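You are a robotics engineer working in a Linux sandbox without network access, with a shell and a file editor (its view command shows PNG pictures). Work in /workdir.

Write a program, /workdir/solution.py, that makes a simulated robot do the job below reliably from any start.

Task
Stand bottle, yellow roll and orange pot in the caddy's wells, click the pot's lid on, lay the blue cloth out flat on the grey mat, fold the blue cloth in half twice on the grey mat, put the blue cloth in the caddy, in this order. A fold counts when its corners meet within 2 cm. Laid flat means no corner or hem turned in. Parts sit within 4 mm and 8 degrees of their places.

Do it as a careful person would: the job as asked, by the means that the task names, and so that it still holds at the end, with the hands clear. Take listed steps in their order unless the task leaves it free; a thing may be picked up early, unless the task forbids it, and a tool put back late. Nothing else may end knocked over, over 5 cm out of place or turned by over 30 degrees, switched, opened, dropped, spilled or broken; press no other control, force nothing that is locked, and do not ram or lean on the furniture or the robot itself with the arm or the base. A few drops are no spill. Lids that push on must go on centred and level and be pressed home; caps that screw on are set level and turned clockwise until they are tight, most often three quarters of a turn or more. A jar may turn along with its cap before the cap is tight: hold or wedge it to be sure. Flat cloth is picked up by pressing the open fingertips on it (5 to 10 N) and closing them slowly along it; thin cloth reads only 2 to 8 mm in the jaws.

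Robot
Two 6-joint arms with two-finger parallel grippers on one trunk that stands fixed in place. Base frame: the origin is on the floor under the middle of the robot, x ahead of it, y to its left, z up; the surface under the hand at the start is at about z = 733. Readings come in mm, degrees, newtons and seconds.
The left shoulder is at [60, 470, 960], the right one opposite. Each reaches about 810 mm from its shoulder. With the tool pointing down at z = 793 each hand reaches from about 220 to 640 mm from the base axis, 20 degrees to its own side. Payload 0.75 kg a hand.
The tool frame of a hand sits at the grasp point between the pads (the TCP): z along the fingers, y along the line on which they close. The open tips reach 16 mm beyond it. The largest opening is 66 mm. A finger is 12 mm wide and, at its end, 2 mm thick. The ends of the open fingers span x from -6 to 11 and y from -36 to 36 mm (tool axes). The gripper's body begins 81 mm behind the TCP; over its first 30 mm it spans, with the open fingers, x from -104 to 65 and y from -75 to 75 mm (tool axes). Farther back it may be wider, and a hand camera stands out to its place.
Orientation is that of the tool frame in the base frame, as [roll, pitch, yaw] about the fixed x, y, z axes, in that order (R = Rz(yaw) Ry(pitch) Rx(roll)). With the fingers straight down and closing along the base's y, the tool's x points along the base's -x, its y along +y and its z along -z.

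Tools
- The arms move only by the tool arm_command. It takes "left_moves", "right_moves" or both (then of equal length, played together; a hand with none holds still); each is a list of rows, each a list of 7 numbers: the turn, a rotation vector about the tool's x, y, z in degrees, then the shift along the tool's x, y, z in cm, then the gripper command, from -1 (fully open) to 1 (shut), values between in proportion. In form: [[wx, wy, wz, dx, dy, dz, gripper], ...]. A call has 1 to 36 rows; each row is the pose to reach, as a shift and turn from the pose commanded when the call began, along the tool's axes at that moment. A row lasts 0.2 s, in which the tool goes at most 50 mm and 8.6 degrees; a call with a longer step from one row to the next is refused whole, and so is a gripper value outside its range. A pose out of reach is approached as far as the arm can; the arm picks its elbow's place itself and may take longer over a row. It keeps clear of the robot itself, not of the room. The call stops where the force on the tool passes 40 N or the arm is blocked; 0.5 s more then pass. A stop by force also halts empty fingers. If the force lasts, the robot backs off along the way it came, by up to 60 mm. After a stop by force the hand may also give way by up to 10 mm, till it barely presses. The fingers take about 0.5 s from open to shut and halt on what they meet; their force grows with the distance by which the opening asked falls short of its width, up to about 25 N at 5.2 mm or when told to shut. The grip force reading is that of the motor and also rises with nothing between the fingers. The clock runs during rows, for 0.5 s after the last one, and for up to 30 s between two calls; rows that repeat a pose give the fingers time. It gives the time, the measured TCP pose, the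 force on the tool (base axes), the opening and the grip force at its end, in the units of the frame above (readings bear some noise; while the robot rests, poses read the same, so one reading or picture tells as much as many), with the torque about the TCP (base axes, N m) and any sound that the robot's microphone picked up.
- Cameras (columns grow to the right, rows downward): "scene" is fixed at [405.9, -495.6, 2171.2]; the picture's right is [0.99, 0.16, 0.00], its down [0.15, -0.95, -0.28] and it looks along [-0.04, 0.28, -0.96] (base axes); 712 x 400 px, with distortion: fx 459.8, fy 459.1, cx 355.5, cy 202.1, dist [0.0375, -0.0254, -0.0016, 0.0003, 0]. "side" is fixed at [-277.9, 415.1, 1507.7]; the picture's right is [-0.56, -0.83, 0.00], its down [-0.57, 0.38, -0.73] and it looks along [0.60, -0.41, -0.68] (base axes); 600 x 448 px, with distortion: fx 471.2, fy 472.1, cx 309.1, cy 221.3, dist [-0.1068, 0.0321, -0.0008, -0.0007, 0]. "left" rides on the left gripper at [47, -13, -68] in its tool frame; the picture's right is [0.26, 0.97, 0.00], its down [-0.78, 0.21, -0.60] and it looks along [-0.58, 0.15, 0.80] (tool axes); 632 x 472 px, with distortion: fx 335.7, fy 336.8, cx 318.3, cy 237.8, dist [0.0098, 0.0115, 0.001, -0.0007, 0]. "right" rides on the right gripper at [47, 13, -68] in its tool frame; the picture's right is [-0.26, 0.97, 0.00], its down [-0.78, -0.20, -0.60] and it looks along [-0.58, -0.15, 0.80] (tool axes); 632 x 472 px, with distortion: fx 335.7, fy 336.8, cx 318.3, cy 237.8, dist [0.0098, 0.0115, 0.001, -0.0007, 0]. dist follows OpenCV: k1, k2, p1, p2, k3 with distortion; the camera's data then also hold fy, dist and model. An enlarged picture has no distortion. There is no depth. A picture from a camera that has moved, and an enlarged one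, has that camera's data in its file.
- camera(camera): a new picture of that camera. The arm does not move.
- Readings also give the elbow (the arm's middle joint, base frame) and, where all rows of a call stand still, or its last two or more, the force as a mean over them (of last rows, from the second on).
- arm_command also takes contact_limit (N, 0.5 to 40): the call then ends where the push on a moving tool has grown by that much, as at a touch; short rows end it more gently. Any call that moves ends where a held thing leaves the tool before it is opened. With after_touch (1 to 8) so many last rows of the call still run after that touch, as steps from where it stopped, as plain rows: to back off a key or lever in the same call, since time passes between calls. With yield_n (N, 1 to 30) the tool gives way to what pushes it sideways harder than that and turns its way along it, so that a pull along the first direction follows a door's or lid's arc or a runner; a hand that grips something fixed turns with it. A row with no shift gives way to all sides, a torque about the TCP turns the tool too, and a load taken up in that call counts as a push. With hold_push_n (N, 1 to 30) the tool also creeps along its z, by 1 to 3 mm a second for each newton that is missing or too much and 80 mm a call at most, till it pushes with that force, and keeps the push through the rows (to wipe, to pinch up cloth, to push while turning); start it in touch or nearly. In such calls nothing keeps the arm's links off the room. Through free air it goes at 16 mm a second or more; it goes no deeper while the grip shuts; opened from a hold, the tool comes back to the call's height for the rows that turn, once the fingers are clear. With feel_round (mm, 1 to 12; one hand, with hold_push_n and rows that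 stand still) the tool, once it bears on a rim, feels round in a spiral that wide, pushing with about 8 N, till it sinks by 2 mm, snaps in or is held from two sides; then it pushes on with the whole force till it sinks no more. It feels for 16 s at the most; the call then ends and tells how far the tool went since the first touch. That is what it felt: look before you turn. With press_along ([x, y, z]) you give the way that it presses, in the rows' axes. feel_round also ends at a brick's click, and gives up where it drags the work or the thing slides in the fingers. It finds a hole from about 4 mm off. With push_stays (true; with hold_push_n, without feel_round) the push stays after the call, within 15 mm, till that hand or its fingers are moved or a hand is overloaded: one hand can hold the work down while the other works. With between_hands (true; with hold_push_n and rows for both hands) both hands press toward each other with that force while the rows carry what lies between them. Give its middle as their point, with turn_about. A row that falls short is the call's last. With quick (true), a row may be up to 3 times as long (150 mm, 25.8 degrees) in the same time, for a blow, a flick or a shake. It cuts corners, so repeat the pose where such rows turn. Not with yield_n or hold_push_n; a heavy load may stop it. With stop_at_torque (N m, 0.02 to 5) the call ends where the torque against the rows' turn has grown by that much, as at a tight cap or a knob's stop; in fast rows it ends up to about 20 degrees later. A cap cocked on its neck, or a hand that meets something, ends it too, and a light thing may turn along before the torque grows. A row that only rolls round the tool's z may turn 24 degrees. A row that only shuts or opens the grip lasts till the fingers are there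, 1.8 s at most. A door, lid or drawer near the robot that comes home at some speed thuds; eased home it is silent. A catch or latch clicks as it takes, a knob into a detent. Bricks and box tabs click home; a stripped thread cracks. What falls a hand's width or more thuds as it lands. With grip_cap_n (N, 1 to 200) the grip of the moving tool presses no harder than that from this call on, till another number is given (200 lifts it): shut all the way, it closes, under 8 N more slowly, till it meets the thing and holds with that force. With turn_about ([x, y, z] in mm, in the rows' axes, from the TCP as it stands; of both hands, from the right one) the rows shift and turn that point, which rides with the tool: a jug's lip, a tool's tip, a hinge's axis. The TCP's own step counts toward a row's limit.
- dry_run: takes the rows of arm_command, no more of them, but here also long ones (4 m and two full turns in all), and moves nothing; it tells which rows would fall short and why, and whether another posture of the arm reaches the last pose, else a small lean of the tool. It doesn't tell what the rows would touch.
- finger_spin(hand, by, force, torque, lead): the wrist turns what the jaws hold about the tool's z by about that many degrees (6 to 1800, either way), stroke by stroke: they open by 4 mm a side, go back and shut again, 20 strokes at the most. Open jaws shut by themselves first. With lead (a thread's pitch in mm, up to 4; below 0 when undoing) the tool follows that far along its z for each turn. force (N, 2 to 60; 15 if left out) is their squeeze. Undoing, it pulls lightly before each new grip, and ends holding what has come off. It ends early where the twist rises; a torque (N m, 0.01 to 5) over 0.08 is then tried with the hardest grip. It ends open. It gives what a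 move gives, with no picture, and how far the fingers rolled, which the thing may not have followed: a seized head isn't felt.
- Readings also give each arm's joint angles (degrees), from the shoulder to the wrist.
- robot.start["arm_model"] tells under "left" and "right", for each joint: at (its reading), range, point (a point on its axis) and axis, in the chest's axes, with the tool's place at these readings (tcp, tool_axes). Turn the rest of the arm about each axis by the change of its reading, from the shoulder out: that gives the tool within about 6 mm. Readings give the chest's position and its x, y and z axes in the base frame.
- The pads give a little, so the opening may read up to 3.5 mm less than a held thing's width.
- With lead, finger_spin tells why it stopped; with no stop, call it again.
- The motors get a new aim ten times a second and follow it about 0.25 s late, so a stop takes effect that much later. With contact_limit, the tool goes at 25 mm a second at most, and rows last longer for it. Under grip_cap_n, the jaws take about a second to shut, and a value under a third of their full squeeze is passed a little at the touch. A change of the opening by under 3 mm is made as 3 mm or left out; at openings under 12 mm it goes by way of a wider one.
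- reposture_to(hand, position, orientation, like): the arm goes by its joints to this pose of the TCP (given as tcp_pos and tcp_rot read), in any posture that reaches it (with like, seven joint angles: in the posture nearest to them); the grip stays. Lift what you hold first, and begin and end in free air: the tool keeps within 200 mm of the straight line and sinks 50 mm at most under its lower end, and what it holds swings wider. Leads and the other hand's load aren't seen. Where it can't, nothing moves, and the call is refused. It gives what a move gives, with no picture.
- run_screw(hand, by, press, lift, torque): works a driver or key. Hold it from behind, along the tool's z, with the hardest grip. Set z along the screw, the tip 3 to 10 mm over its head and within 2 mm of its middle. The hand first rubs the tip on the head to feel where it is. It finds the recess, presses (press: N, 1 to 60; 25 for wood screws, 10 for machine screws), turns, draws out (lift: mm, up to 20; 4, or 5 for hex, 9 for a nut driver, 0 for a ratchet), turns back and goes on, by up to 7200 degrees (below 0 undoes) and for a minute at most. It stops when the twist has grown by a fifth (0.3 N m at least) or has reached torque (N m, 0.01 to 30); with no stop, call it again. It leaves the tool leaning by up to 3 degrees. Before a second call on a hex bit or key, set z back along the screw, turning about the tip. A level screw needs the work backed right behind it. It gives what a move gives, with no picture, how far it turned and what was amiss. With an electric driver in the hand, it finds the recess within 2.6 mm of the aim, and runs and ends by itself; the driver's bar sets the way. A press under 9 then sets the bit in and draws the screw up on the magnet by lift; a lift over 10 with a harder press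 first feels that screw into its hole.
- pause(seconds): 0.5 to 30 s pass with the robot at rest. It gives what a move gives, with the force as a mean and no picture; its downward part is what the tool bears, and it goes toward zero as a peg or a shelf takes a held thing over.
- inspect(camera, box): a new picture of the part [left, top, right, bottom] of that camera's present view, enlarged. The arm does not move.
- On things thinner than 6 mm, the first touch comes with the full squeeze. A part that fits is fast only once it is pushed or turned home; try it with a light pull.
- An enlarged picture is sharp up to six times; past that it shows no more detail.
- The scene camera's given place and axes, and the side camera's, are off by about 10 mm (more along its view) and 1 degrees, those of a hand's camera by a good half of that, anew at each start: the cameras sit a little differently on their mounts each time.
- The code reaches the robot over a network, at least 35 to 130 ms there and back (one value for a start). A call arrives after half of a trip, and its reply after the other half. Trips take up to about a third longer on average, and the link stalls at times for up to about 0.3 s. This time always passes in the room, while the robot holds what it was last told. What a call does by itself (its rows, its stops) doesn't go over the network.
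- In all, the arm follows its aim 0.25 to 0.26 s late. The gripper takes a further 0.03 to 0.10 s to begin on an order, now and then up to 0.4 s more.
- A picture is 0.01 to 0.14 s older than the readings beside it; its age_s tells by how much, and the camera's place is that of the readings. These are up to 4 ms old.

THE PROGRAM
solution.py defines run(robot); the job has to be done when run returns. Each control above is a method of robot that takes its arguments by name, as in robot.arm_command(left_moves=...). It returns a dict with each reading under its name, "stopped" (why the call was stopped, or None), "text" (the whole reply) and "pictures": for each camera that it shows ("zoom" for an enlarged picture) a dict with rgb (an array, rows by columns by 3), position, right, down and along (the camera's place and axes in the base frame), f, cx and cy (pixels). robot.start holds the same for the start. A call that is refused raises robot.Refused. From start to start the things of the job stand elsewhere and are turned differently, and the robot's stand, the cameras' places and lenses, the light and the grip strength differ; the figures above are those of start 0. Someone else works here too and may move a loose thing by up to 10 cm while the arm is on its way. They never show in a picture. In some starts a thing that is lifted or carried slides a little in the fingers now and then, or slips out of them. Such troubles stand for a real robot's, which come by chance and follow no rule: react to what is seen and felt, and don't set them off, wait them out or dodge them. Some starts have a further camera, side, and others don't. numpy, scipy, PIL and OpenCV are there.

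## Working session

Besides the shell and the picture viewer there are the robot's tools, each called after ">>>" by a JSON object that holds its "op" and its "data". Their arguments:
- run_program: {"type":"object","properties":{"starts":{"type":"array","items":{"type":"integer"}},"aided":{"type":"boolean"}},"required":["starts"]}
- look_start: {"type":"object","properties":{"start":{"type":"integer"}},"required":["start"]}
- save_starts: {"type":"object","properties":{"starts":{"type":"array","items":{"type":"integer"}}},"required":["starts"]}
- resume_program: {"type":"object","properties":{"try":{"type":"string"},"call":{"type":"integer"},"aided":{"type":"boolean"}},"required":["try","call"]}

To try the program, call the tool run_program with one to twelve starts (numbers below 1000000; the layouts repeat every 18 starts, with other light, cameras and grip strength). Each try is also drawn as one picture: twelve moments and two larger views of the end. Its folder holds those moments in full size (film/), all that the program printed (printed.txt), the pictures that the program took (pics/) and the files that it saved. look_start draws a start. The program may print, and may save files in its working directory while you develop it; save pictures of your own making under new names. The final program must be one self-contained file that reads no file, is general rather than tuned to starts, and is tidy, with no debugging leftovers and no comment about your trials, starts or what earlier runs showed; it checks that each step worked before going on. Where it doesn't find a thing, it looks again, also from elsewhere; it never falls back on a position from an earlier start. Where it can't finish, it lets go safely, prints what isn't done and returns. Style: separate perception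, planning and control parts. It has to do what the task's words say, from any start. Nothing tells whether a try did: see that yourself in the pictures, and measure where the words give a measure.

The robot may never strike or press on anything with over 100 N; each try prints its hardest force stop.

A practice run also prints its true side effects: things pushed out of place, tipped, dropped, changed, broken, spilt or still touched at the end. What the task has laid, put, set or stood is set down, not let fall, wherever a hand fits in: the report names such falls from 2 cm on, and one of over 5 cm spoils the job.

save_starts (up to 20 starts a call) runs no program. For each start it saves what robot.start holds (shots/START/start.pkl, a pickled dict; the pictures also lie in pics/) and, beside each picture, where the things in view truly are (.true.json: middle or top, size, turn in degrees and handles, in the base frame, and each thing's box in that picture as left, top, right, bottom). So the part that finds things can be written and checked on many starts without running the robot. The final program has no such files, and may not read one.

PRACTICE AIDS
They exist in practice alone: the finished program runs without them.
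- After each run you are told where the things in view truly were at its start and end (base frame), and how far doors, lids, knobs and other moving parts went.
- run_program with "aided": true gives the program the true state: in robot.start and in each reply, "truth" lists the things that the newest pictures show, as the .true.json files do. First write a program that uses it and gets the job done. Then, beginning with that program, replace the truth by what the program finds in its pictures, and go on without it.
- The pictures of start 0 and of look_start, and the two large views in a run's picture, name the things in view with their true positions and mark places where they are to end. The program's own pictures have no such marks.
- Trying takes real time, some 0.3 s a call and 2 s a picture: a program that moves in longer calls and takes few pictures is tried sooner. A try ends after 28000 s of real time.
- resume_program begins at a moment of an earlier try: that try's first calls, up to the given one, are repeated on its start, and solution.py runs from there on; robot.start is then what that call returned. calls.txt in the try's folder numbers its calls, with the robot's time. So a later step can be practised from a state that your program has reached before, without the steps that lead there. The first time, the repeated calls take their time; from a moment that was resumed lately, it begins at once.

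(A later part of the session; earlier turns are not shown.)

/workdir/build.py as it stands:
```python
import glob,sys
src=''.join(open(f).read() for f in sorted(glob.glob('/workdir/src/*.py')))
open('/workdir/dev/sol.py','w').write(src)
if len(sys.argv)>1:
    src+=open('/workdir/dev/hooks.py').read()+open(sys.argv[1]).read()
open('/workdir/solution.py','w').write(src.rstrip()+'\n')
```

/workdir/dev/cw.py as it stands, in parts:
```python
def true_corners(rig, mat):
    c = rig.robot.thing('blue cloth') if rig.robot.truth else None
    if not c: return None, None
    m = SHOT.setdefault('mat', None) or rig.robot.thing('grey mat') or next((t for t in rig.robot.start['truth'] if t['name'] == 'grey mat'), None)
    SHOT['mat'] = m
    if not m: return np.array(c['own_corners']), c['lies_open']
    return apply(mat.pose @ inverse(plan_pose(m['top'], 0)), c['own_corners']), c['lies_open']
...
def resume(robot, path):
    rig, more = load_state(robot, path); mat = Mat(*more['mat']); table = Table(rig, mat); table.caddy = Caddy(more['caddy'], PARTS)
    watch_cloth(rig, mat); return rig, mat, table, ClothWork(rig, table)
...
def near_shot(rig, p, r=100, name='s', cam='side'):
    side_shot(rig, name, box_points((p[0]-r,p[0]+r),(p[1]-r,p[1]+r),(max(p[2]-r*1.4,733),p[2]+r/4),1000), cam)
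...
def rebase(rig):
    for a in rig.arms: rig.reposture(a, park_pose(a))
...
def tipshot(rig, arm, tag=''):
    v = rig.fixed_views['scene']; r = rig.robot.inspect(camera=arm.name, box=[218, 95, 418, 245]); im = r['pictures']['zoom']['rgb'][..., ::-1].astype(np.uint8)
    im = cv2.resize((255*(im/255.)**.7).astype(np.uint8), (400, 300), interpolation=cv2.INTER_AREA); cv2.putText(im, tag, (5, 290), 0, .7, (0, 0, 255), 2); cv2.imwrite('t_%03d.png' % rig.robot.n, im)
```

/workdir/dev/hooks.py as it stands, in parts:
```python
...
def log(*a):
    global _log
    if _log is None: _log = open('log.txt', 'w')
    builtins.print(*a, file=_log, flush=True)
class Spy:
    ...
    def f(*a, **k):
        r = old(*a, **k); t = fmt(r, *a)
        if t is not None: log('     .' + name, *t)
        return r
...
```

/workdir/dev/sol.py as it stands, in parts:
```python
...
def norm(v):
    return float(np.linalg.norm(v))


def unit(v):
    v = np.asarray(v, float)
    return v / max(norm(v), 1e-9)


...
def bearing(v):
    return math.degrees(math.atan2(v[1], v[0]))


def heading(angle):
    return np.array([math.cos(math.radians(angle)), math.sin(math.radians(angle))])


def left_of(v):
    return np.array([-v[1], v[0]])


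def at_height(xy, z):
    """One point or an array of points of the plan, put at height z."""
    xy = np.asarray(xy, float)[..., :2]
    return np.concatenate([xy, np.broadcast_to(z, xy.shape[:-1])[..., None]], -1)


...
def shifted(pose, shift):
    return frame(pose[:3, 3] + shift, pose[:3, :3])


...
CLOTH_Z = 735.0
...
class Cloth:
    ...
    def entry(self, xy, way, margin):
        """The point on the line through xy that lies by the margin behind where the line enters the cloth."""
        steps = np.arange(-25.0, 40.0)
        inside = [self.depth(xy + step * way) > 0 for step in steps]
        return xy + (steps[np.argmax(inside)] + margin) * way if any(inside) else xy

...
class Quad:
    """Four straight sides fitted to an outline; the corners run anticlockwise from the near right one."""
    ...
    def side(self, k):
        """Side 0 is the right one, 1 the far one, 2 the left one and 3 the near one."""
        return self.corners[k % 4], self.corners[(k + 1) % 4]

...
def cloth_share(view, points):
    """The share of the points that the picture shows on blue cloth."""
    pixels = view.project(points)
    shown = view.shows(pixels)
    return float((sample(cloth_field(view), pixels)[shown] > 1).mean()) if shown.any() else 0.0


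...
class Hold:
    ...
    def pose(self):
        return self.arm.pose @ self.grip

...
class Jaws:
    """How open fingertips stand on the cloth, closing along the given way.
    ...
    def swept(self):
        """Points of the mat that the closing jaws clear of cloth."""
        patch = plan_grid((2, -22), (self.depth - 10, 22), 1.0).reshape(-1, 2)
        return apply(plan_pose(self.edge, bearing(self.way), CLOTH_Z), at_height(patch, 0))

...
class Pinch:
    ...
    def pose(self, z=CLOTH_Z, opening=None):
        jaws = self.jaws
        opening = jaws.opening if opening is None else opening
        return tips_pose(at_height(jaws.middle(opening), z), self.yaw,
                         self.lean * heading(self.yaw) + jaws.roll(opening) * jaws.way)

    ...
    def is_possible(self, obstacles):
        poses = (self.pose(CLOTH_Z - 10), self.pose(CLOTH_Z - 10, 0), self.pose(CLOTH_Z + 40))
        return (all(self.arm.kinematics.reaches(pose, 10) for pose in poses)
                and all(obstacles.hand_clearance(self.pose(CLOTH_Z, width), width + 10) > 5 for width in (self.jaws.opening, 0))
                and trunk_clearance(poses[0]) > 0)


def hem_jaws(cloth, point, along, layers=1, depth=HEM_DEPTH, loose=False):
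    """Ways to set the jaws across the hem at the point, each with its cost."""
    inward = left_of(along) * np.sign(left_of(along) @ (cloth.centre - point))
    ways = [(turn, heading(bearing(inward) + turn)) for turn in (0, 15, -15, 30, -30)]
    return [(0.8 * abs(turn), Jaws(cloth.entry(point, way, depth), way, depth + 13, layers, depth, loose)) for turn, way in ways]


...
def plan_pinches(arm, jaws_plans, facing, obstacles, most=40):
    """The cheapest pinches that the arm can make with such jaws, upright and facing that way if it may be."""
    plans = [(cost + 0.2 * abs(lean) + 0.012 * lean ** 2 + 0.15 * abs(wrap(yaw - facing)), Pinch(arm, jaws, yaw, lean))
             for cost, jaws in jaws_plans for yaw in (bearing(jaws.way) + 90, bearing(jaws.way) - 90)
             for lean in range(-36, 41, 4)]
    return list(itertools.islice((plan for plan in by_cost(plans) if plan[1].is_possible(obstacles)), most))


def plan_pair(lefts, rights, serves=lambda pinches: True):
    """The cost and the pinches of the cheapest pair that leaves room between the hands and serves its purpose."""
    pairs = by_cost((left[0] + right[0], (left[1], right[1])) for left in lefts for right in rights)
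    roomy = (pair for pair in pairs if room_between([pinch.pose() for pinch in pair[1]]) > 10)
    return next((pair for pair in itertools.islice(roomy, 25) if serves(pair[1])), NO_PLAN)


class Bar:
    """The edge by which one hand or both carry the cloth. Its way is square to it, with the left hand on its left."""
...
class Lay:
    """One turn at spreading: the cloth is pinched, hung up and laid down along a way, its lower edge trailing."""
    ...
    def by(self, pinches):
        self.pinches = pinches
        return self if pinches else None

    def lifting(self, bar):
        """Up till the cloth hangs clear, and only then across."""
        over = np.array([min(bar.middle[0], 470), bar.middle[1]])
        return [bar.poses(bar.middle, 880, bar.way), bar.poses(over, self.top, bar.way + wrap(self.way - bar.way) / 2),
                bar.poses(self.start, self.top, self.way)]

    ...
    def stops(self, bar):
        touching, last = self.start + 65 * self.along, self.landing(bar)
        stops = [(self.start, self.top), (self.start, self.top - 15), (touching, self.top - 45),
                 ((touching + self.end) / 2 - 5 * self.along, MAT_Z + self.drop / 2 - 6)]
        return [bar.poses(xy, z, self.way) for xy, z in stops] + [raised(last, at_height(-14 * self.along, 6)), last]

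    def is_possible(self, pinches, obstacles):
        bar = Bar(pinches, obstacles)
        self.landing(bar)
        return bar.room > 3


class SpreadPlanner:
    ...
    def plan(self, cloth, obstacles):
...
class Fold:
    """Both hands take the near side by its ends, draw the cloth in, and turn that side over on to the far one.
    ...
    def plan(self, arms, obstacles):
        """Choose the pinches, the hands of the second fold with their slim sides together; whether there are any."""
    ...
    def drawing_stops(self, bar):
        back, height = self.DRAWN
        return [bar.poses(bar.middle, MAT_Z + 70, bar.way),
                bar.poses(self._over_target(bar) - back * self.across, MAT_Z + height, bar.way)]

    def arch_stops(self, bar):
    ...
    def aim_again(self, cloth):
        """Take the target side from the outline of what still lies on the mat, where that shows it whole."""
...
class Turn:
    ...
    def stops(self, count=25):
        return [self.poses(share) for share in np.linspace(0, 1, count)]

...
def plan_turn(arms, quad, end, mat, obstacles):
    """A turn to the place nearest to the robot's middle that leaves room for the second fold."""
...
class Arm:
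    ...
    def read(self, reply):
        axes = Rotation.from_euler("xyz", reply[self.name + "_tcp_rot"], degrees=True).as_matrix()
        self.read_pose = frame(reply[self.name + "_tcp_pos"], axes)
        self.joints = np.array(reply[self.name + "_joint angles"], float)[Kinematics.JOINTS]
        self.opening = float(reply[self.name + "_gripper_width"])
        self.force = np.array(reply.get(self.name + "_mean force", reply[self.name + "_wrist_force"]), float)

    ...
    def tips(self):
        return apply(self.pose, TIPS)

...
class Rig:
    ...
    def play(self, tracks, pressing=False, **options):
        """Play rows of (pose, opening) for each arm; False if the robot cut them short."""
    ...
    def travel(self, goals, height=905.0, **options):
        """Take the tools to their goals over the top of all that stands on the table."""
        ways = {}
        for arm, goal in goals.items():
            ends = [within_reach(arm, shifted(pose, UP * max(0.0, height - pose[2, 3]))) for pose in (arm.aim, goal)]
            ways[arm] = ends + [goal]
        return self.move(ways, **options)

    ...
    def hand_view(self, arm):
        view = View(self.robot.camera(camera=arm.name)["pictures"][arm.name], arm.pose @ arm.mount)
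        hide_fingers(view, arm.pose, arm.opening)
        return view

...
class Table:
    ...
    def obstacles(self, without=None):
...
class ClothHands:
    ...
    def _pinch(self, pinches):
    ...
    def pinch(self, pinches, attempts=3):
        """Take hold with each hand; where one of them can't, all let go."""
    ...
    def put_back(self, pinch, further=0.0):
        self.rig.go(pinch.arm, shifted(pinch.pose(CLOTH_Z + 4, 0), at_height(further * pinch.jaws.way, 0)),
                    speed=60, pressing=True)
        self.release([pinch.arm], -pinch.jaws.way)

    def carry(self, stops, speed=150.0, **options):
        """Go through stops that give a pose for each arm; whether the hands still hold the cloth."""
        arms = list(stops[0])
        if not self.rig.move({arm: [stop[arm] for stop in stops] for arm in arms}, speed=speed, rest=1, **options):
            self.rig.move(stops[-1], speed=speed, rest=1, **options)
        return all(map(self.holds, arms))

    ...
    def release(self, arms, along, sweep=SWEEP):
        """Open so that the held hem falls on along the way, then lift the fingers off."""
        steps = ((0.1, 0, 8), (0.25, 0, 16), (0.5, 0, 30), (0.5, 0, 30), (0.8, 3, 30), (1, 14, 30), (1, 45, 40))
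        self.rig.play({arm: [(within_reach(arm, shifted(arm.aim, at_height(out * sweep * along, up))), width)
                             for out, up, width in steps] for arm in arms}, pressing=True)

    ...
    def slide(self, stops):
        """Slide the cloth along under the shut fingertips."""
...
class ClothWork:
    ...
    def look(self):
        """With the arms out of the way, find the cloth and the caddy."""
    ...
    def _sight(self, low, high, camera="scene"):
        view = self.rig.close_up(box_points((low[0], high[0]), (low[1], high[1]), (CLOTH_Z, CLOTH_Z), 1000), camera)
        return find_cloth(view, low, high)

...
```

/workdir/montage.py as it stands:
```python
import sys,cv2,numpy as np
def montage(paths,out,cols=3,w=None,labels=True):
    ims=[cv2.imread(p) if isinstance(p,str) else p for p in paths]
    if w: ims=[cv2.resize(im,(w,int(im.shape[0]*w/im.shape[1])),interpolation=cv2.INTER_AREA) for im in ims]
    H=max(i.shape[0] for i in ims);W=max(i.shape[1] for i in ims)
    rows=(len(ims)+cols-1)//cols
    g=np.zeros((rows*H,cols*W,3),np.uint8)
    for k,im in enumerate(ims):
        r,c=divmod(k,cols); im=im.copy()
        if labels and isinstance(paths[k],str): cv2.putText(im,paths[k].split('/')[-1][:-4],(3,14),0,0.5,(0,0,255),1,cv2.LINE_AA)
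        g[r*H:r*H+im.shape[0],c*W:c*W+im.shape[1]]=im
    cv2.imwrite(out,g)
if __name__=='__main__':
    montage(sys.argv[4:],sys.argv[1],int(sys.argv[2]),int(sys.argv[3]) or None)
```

View /workdir/pics/m.png

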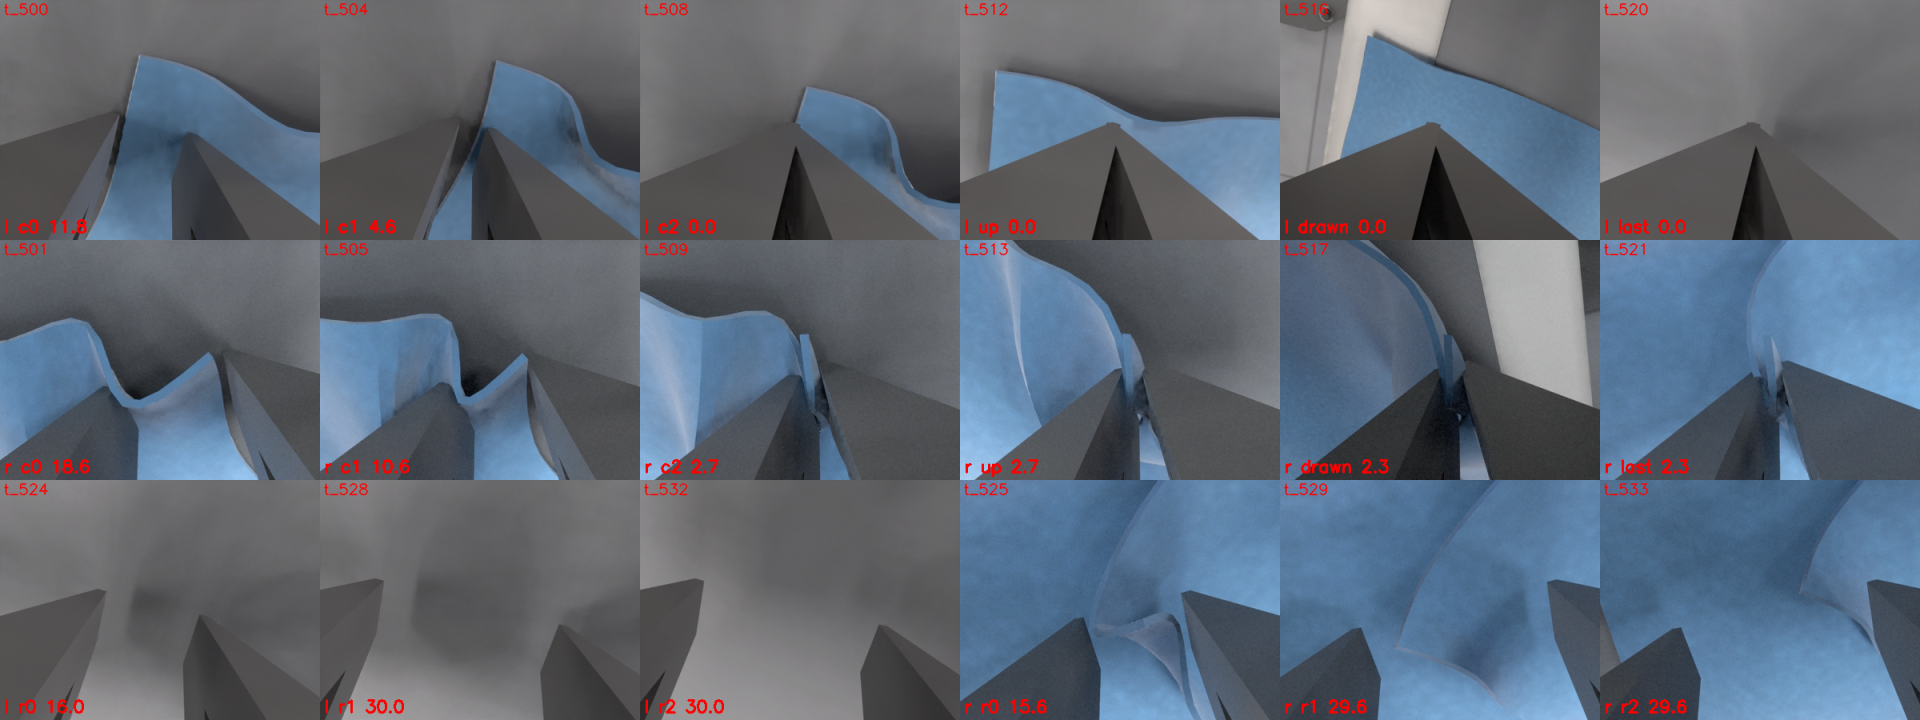

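```bash
cd /workdir; cat > dev/hang.py <<'E'
exec(open('/workdir/dev/cw.py').read())
def offs(rig,mat,tag):
    C=true_corners(rig,mat)[0]; log(tag,C.round().astype(int).tolist(),'gaps',np.array([norm(a-b) for a,b in itertools.combinations(C,2)]).round())
def hang_fold(work,q,layers,endx,opening=30,inset=12,shift=0,drag=45,back=True,shots=0):
    rig,mat,H=work.rig,work.mat,work.hands; ob=work.table.obstacles()
    l,r=(np.mean(q.side(k),0) for k in (2,0)); al=unit(r-l); ac=left_of(al); half=(q.lengths[0]+q.lengths[2])/4
    ch=[]
    for arm,p,i in ((rig.left,l,al),(rig.right,r,-al)):
        p=q.cloth.entry(p+shift*ac,i,inset); ch.append(plan_pinches(arm,[(0,Jaws(p,ac,opening))],bearing(i)+180*(layers==2),ob))
    lay=Lay('fold',np.array([endx,(l+r)[1]/2]),0.,half-opening/2,drag,0,back)
    ps=plan_pair(*ch,lambda ps:lay.is_possible(ps,ob))[1]; lay.by(ps)
    if not H.pinch(ps): return
    if shots: [tipshot(rig,a) for a in rig.arms]
    bar=Bar(ps,ob); H.carry(lay.lifting(bar),speed=120)
    if shots: near_shot(rig,(rig.left.tips+rig.right.tips)/2,170,'h')
    rig.robot.camera(camera='scene'); offs(rig,mat,'hung')
    H.carry(lay.stops(bar),speed=100,pressing=True); rig.robot.camera(camera='scene'); offs(rig,mat,'laid'); log([a.tips.round() for a in rig.arms])
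    if shots: [tipshot(rig,a) for a in rig.arms]
    H.release(bar.arms,lay.along); q=Quad(work.look()); offs(rig,mat,'free'); return q
E
cat > dev/e62.py <<'E'
exec(open('/workdir/dev/hang.py').read())
def run(robot):
    rig,mat,table,work=resume(robot,'/workdir/runs/078_start40/flat0.pkl')
    q=Quad(work.look()); q=hang_fold(work,q,1,325,shots=1)
    t=plan_turn(rig.arms,q,1,mat,table.obstacles()); work.hands.slide(t.stops()); q=Quad(work.look()); offs(rig,mat,'turned')
    q=hang_fold(work,q,2,335,36,14,shots=1)
E
python3 build.py dev/e62.py
```

```text
(no output)
```

>>> {"op": "resume_program", "data": {"try": "078_start40", "call": 487, "aided": true}}

```text
start 40: the program ran to its end; ended at 665 s after 65 calls; force stops 0; side effects: none; picture: runs/083_start40/film.png
truly, at the start (base frame, mm): caddy middle [445.0, -421.0, 745.0], turned 124.0 degrees; small cleaner bottle middle [378.0, 152.0, 782.0], turned -74.0 degrees; bag roll middle [413.0, 332.0, 772.0], turned -99.0 degrees; shard pot middle [305.0, 357.0, 760.0], turned 19.0 degrees; shard pot lid middle [272.0, 181.0, 743.0], turned -93.0 degrees; blue cloth middle [563.0, 232.0, 749.0], its own corners [[578.0, 329.0, 731.0], [577.0, 238.0, 731.0], [502.0, 91.0, 734.0], [646.0, 225.0, 732.0]], 27% lying open; grey mat top [425.0, -71.0, 733.0], turned -90.0 degrees; caddy top [474.0, -402.0, 734.0], turned 124.0 degrees
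truly, at the end (base frame, mm): caddy middle [445.0, -421.0, 745.0], turned 124.0 degrees; small cleaner bottle middle [403.0, -535.0, 786.0], turned -1.0 degrees; bag roll middle [320.0, -411.0, 776.0], turned -117.0 degrees; shard pot middle [360.0, -471.0, 764.0], turned -17.0 degrees; shard pot lid middle [360.0, -471.0, 801.0], turned -71.0 degrees; blue cloth middle [400.0, -6.0, 742.0], its own corners [[454.0, -102.0, 734.0], [440.0, -94.0, 739.0], [497.0, -7.0, 768.0], [479.0, 11.0, 752.0]], 29% lying open; grey mat top [425.0, -71.0, 733.0], turned -90.0 degrees; caddy top [474.0, -401.0, 734.0], turned 124.0 degrees
```

```bash
cd /workdir; d=$(ls -d runs/083*); cut -c1-200 $d/log.txt; cat $d/printed.txt | tail -n 5;  python3 montage.py pics/m.png 7 270 $(ls $d/[at]_*.png | sort -t_ -k3)
```

```text
LOOK 491 0.98 spread 1.01 diam 416 len [295. 288. 295. 294.] skew 2 blunt [2.  1.9 0.6 2. ] wav 3.3 c [ 15. -13.]
     ._pinch l0 y-89 l0 -> 2.3 [ 1. -4. 11.] r0 y90 l0 -> 1.5 [-7.  6. 11.]
hung [[510, -242, 783], [518, 53, 770], [484, 65, 759], [495, -215, 763]] gaps [294. 309.  37.  38. 268. 280.]
laid [[438, -227, 734], [430, 66, 738], [420, 78, 735], [385, -197, 734]] gaps [293. 305.  61.  16. 267. 277.]
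[array([331.,  52., 739.]), array([ 330., -213.,  744.])]
LOOK 514 0.47 spread 0.48 diam 323
free [[436, -225, 734], [432, 67, 738], [420, 80, 734], [383, -193, 734]] gaps [292. 305.  62.  18. 265. 276.]
LOOK 527 0.48 spread 0.48 diam 331
turned [[290, -54, 734], [583, -89, 737], [598, -77, 735], [334, -30, 734]] gaps [295. 309.  50.  19. 256. 269.]
     ._pinch l0 y84 l-12 -> 3.0 [ 2. -7. 14.] r0 y-95 l-20 -> 2.3 [3. 7. 9.]
hung [[500, -90, 755], [506, -61, 771], [530, 6, 734], [507, 12, 734]] gaps [ 34. 102. 104.  80.  82.  24.]
laid [[461, -97, 734], [446, -89, 739], [502, 2, 769], [482, 18, 752]] gaps [ 18. 113. 118. 111. 114.  31.]
[array([344.,  41., 741.]), array([335., -58., 743.])]
LOOK 552 0.29 spread 0.29 diam 217
free [[461, -98, 734], [447, -90, 739], [503, -3, 768], [485, 15, 752]] gaps [ 17. 110. 117. 108. 113.  30.]
```

View /workdir/pics/m.png

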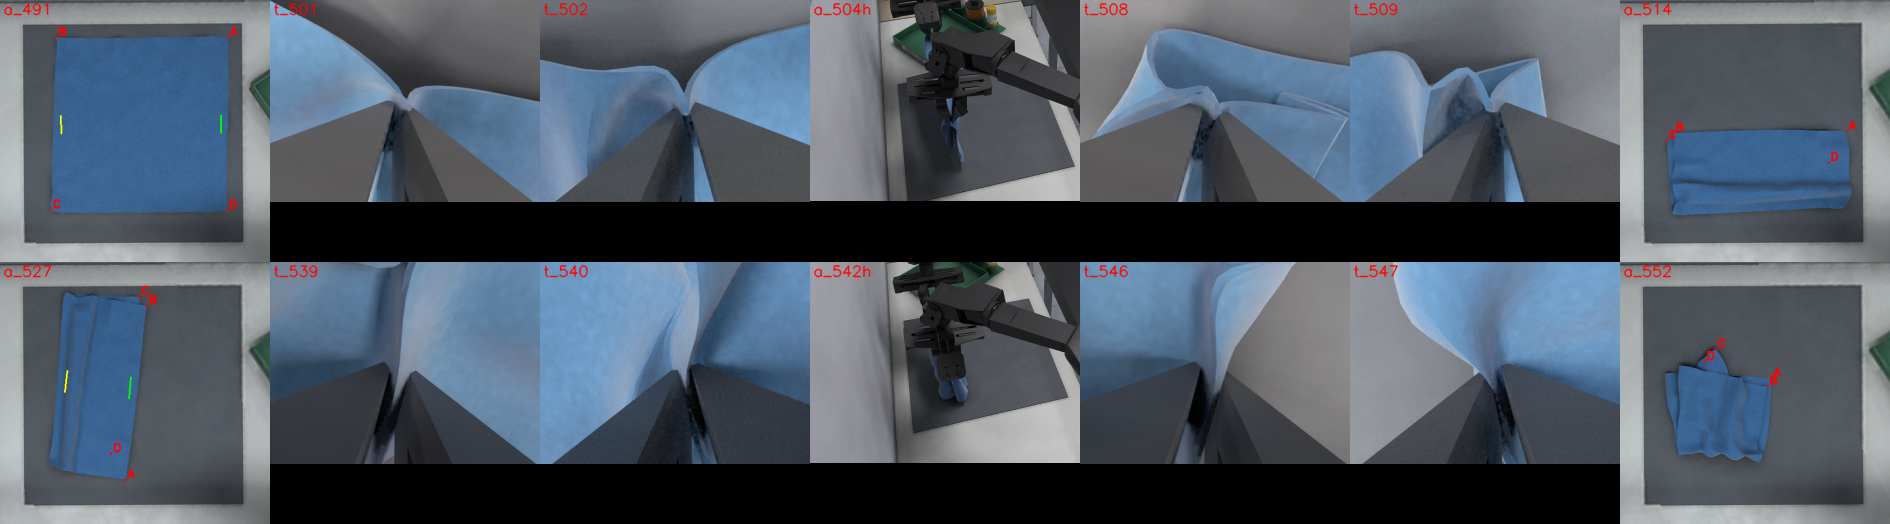

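```bash
cd /workdir; cat > dev/e63.py <<'E'
exec(open('/workdir/dev/cw.py').read())
def run(robot):
    rig,mat,table,work=resume(robot,'/workdir/runs/078_start40/flat0.pkl'); rebase(rig); ob=table.obstacles(); H=work.hands
    q=Quad(work.look()); f=Fold(q,2,1,mat); f.plan(rig.arms,ob); ps=f.pinches
    def show(tag,pic=1):
        if pic:
            for p in ps: tipshot(rig,p.arm,'%s %s %.1f'%(p.arm.name[0],tag,p.arm.opening))
        rig.robot.camera(camera='scene'); C=true_corners(rig,mat)[0]
        log(tag,C.round().astype(int).tolist(),'tips',[p.arm.tips.round().astype(int).tolist() for p in ps])
    show('start',0); log([p.jaws.anchor for p in ps])
    if not H.pinch(ps): return
    show('up')
    bar=Bar(ps,ob); H.carry(f.drawing_stops(bar),speed=90); show('drawn',0)
    around = np.concatenate([f.target + 50 * f.across, f.target - 75 * f.across]); f.aim_again(work._sight(around.min(0) - 35, around.max(0) + 35)); log(f.target)
    H.carry(f.arch_stops(bar),speed=100,pressing=True); show('last')
    c=(rig.left.tips+rig.right.tips)/2-(50,0,0); near_shot(rig,c,95,'s')
    base={p.arm:p.arm.aim for p in ps}
    for k,steps in enumerate((((0.1, 0, 8), (0.25, 0, 16)),((0.5, 0, 30), (0.5, 0, 30)),((0.8, 3, 30), (1, 14, 30)))):
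        rig.play({a:[(shifted(base[a],at_height(o*20*heading(f.way),u)),w) for o,u,w in steps] for a in rig.arms},pressing=True); show('r%d'%k)
    rig.play({a:[(shifted(base[a],at_height(20*heading(f.way),45)),40)] for a in rig.arms},pressing=True)
    work.look(); show('end',0); near_shot(rig,c,95,'s')
E
python3 build.py dev/e63.py
```

```text
(no output)
```

>>> {"op": "resume_program", "data": {"try": "078_start40", "call": 528, "aided": true}}

```text
start 40: the program ran to its end; ended at 683 s after 57 calls; force stops 0; side effects: none; picture: runs/084_start40/film.png
truly, at the start (base frame, mm): caddy middle [445.0, -421.0, 745.0], turned 124.0 degrees; small cleaner bottle middle [378.0, 152.0, 782.0], turned -74.0 degrees; bag roll middle [413.0, 332.0, 772.0], turned -99.0 degrees; shard pot middle [305.0, 357.0, 760.0], turned 19.0 degrees; shard pot lid middle [272.0, 181.0, 743.0], turned -93.0 degrees; blue cloth middle [563.0, 232.0, 749.0], its own corners [[578.0, 329.0, 731.0], [577.0, 238.0, 731.0], [502.0, 91.0, 734.0], [646.0, 225.0, 732.0]], 27% lying open; grey mat top [425.0, -71.0, 733.0], turned -90.0 degrees; caddy top [474.0, -402.0, 734.0], turned 124.0 degrees
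truly, at the end (base frame, mm): caddy middle [445.0, -421.0, 745.0], turned 124.0 degrees; small cleaner bottle middle [403.0, -535.0, 786.0], turned -1.0 degrees; bag roll middle [320.0, -411.0, 776.0], turned -117.0 degrees; shard pot middle [360.0, -471.0, 764.0], turned -17.0 degrees; shard pot lid middle [360.0, -471.0, 801.0], turned -71.0 degrees; blue cloth middle [366.0, -7.0, 740.0], its own corners [[302.0, 5.0, 755.0], [411.0, -111.0, 734.0], [417.0, -109.0, 739.0], [438.0, -79.0, 748.0]], 28% lying open; grey mat top [425.0, -71.0, 733.0], turned -90.0 degrees; caddy top [474.0, -401.0, 734.0], turned 124.0 degrees
```

```bash
cd /workdir; d=$(ls -d runs/084*); cut -c1-170 $d/log.txt; cat $d/printed.txt | tail -n 5; t=($d/t_*.png); a=($d/a_*.png); python3 montage.py pics/m.png 6 320 $(for i in 0 2 4 6 8; do echo ${t[$i]}; done) ${a[-3]} $(for i in 1 3 5 7 9; do echo ${t[$i]}; done) ${a[-1]}
```

```text
LOOK 493 0.51 spread 0.51 diam 331
start [[294, -67, 734], [590, -84, 734], [591, -81, 739], [299, -69, 735]] tips [[147, 220, 988], [150, -221, 988]]
[array([331. ,  61.3]), array([325. , -52.6])]
     ._pinch l2 y86 l-8 -> 2.3 [-5. -0. 13.] r2 y-93 l-20 -> 1.9 [-2.  1. 10.]
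     .cloth_share 1.00
     ._pinch r2 y-93 l-20 -> 8.4 [1. 4. 9.]
     .cloth_share 0.18
up [[325, -55, 744], [582, -87, 734], [583, -84, 739], [322, -56, 749]] tips [[328, 58, 752], [326, -49, 744]]
drawn [[184, -1, 784], [418, -107, 734], [425, -105, 739], [242, -53, 879]] tips [[252, 67, 873], [244, -46, 875]]
LOOK 520 0.39 spread 0.20 diam 198
[[458.1  70.6]
 [445.4 -75.7]]
last [[315, 5, 758], [418, -107, 734], [424, -105, 739], [413, -64, 749]] tips [[426, 53, 746], [416, -57, 746]]
r0 [[311, 7, 755], [418, -107, 734], [424, -105, 739], [414, -63, 770]] tips [[432, 53, 745], [420, -56, 745]]
r1 [[308, 8, 755], [418, -107, 734], [424, -105, 739], [436, -69, 762]] tips [[436, 51, 746], [426, -57, 745]]
r2 [[308, 8, 755], [418, -107, 734], [424, -105, 739], [445, -75, 748]] tips [[444, 52, 757], [435, -59, 756]]
LOOK 542 0.28 spread 0.28 diam 208
end [[308, 8, 755], [418, -107, 734], [424, -105, 739], [445, -75, 748]] tips [[151, 220, 996], [149, -217, 995]]
```

View /workdir/pics/m.png

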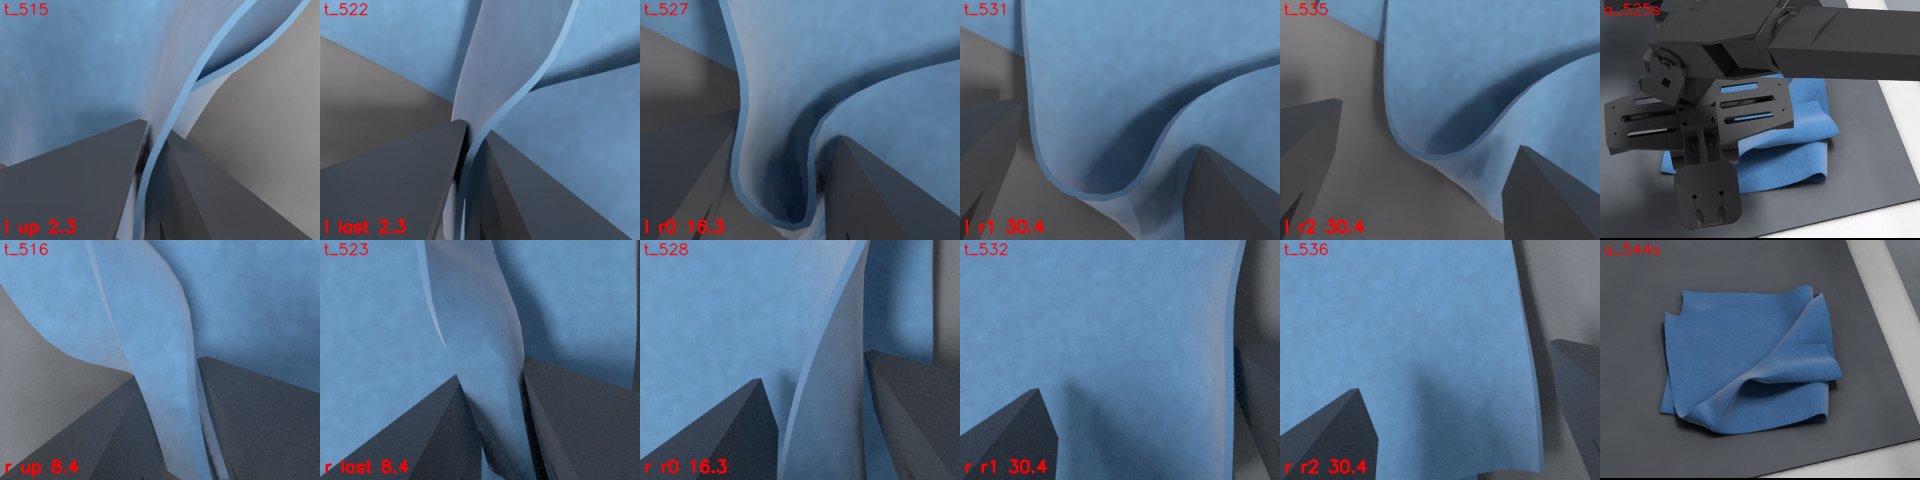

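```bash
cd /workdir; cat > dev/e64.py <<'E'
exec(open('/workdir/dev/cw.py').read())
def run(robot):
    rig,mat,table,work=resume(robot,'/workdir/runs/078_start40/flat0.pkl'); rebase(rig); ob=table.obstacles(); H=work.hands; a=rig.right
    q=Quad(work.look()); A,B=q.side(0); al=unit(B-A)
    for k,(h,d) in enumerate(((4.3,20),(5.6,20),(2.9,20),(4.3,16),(7.0,20))):
        j=hem_jaws(q.cloth,A+(35+50*k)*al,al,2,d)[0][1]; j.roll=lambda w,h=h:min(15.0,math.degrees(math.atan2(h,w+2)))
        p=plan_pinches(a,[(0,j)],90,ob)[0][1]
        rig.travel({a:p.pose(CLOTH_Z+40)},height=790,opening=j.opening); H._pinch([p]); log(h,d,'share %.2f'%cloth_share(rig.hand_view(a),j.swept()))
        tipshot(rig,a,'h%.1f d%d %.1f'%(h,d,a.opening)); H.put_back(p)
    work.look()
E
python3 build.py dev/e64.py
```

```text
(no output)
```

>>> {"op": "resume_program", "data": {"try": "078_start40", "call": 528, "aided": true}}

```text
start 40: the program ran to its end; ended at 717 s after 74 calls; force stops 0; side effects: none; picture: runs/085_start40/film.png
truly, at the start (base frame, mm): caddy middle [445.0, -421.0, 745.0], turned 124.0 degrees; small cleaner bottle middle [378.0, 152.0, 782.0], turned -74.0 degrees; bag roll middle [413.0, 332.0, 772.0], turned -99.0 degrees; shard pot middle [305.0, 357.0, 760.0], turned 19.0 degrees; shard pot lid middle [272.0, 181.0, 743.0], turned -93.0 degrees; blue cloth middle [563.0, 232.0, 749.0], its own corners [[578.0, 329.0, 731.0], [577.0, 238.0, 731.0], [502.0, 91.0, 734.0], [646.0, 225.0, 732.0]], 27% lying open; grey mat top [425.0, -71.0, 733.0], turned -90.0 degrees; caddy top [474.0, -402.0, 734.0], turned 124.0 degrees
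truly, at the end (base frame, mm): caddy middle [445.0, -421.0, 745.0], turned 124.0 degrees; small cleaner bottle middle [403.0, -535.0, 786.0], turned -1.0 degrees; bag roll middle [320.0, -411.0, 776.0], turned -117.0 degrees; shard pot middle [360.0, -471.0, 764.0], turned -17.0 degrees; shard pot lid middle [360.0, -471.0, 801.0], turned -71.0 degrees; blue cloth middle [438.0, -6.0, 735.0], its own corners [[285.0, -66.0, 734.0], [572.0, -88.0, 734.0], [577.0, -86.0, 737.0], [290.0, -68.0, 734.0]], 51% lying open; grey mat top [425.0, -71.0, 733.0], turned -90.0 degrees; caddy top [474.0, -401.0, 734.0], turned 124.0 degrees
```

```bash
cd /workdir; d=$(ls -d runs/085*); grep -v cloth_share $d/log.txt | cut -c1-170 ; cat $d/printed.txt | tail -n 5; t=($d/t_*.png); a=($d/a_*.png); python3 montage.py pics/m.png 6 320 ${t[@]} ${a[-1]}
```

```text
LOOK 493 0.51 spread 0.51 diam 331
     ._pinch r2 y176 l0 -> 2.3 [-1.  1. 16.]
4.3 20 share 0.00
     ._pinch r2 y176 l0 -> 1.5 [-1.  1. 15.]
5.6 20 share 0.20
     ._pinch r2 y176 l0 -> 2.3 [-5.  2. 10.]
2.9 20 share 0.00
     ._pinch r2 y176 l0 -> 1.9 [-5.  2. 12.]
4.3 16 share 0.03
     ._pinch r2 y176 l-4 -> 1.5 [-2. -1. 12.]
7.0 20 share 0.18
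LOOK 561 0.51 spread 0.50 diam 329
```

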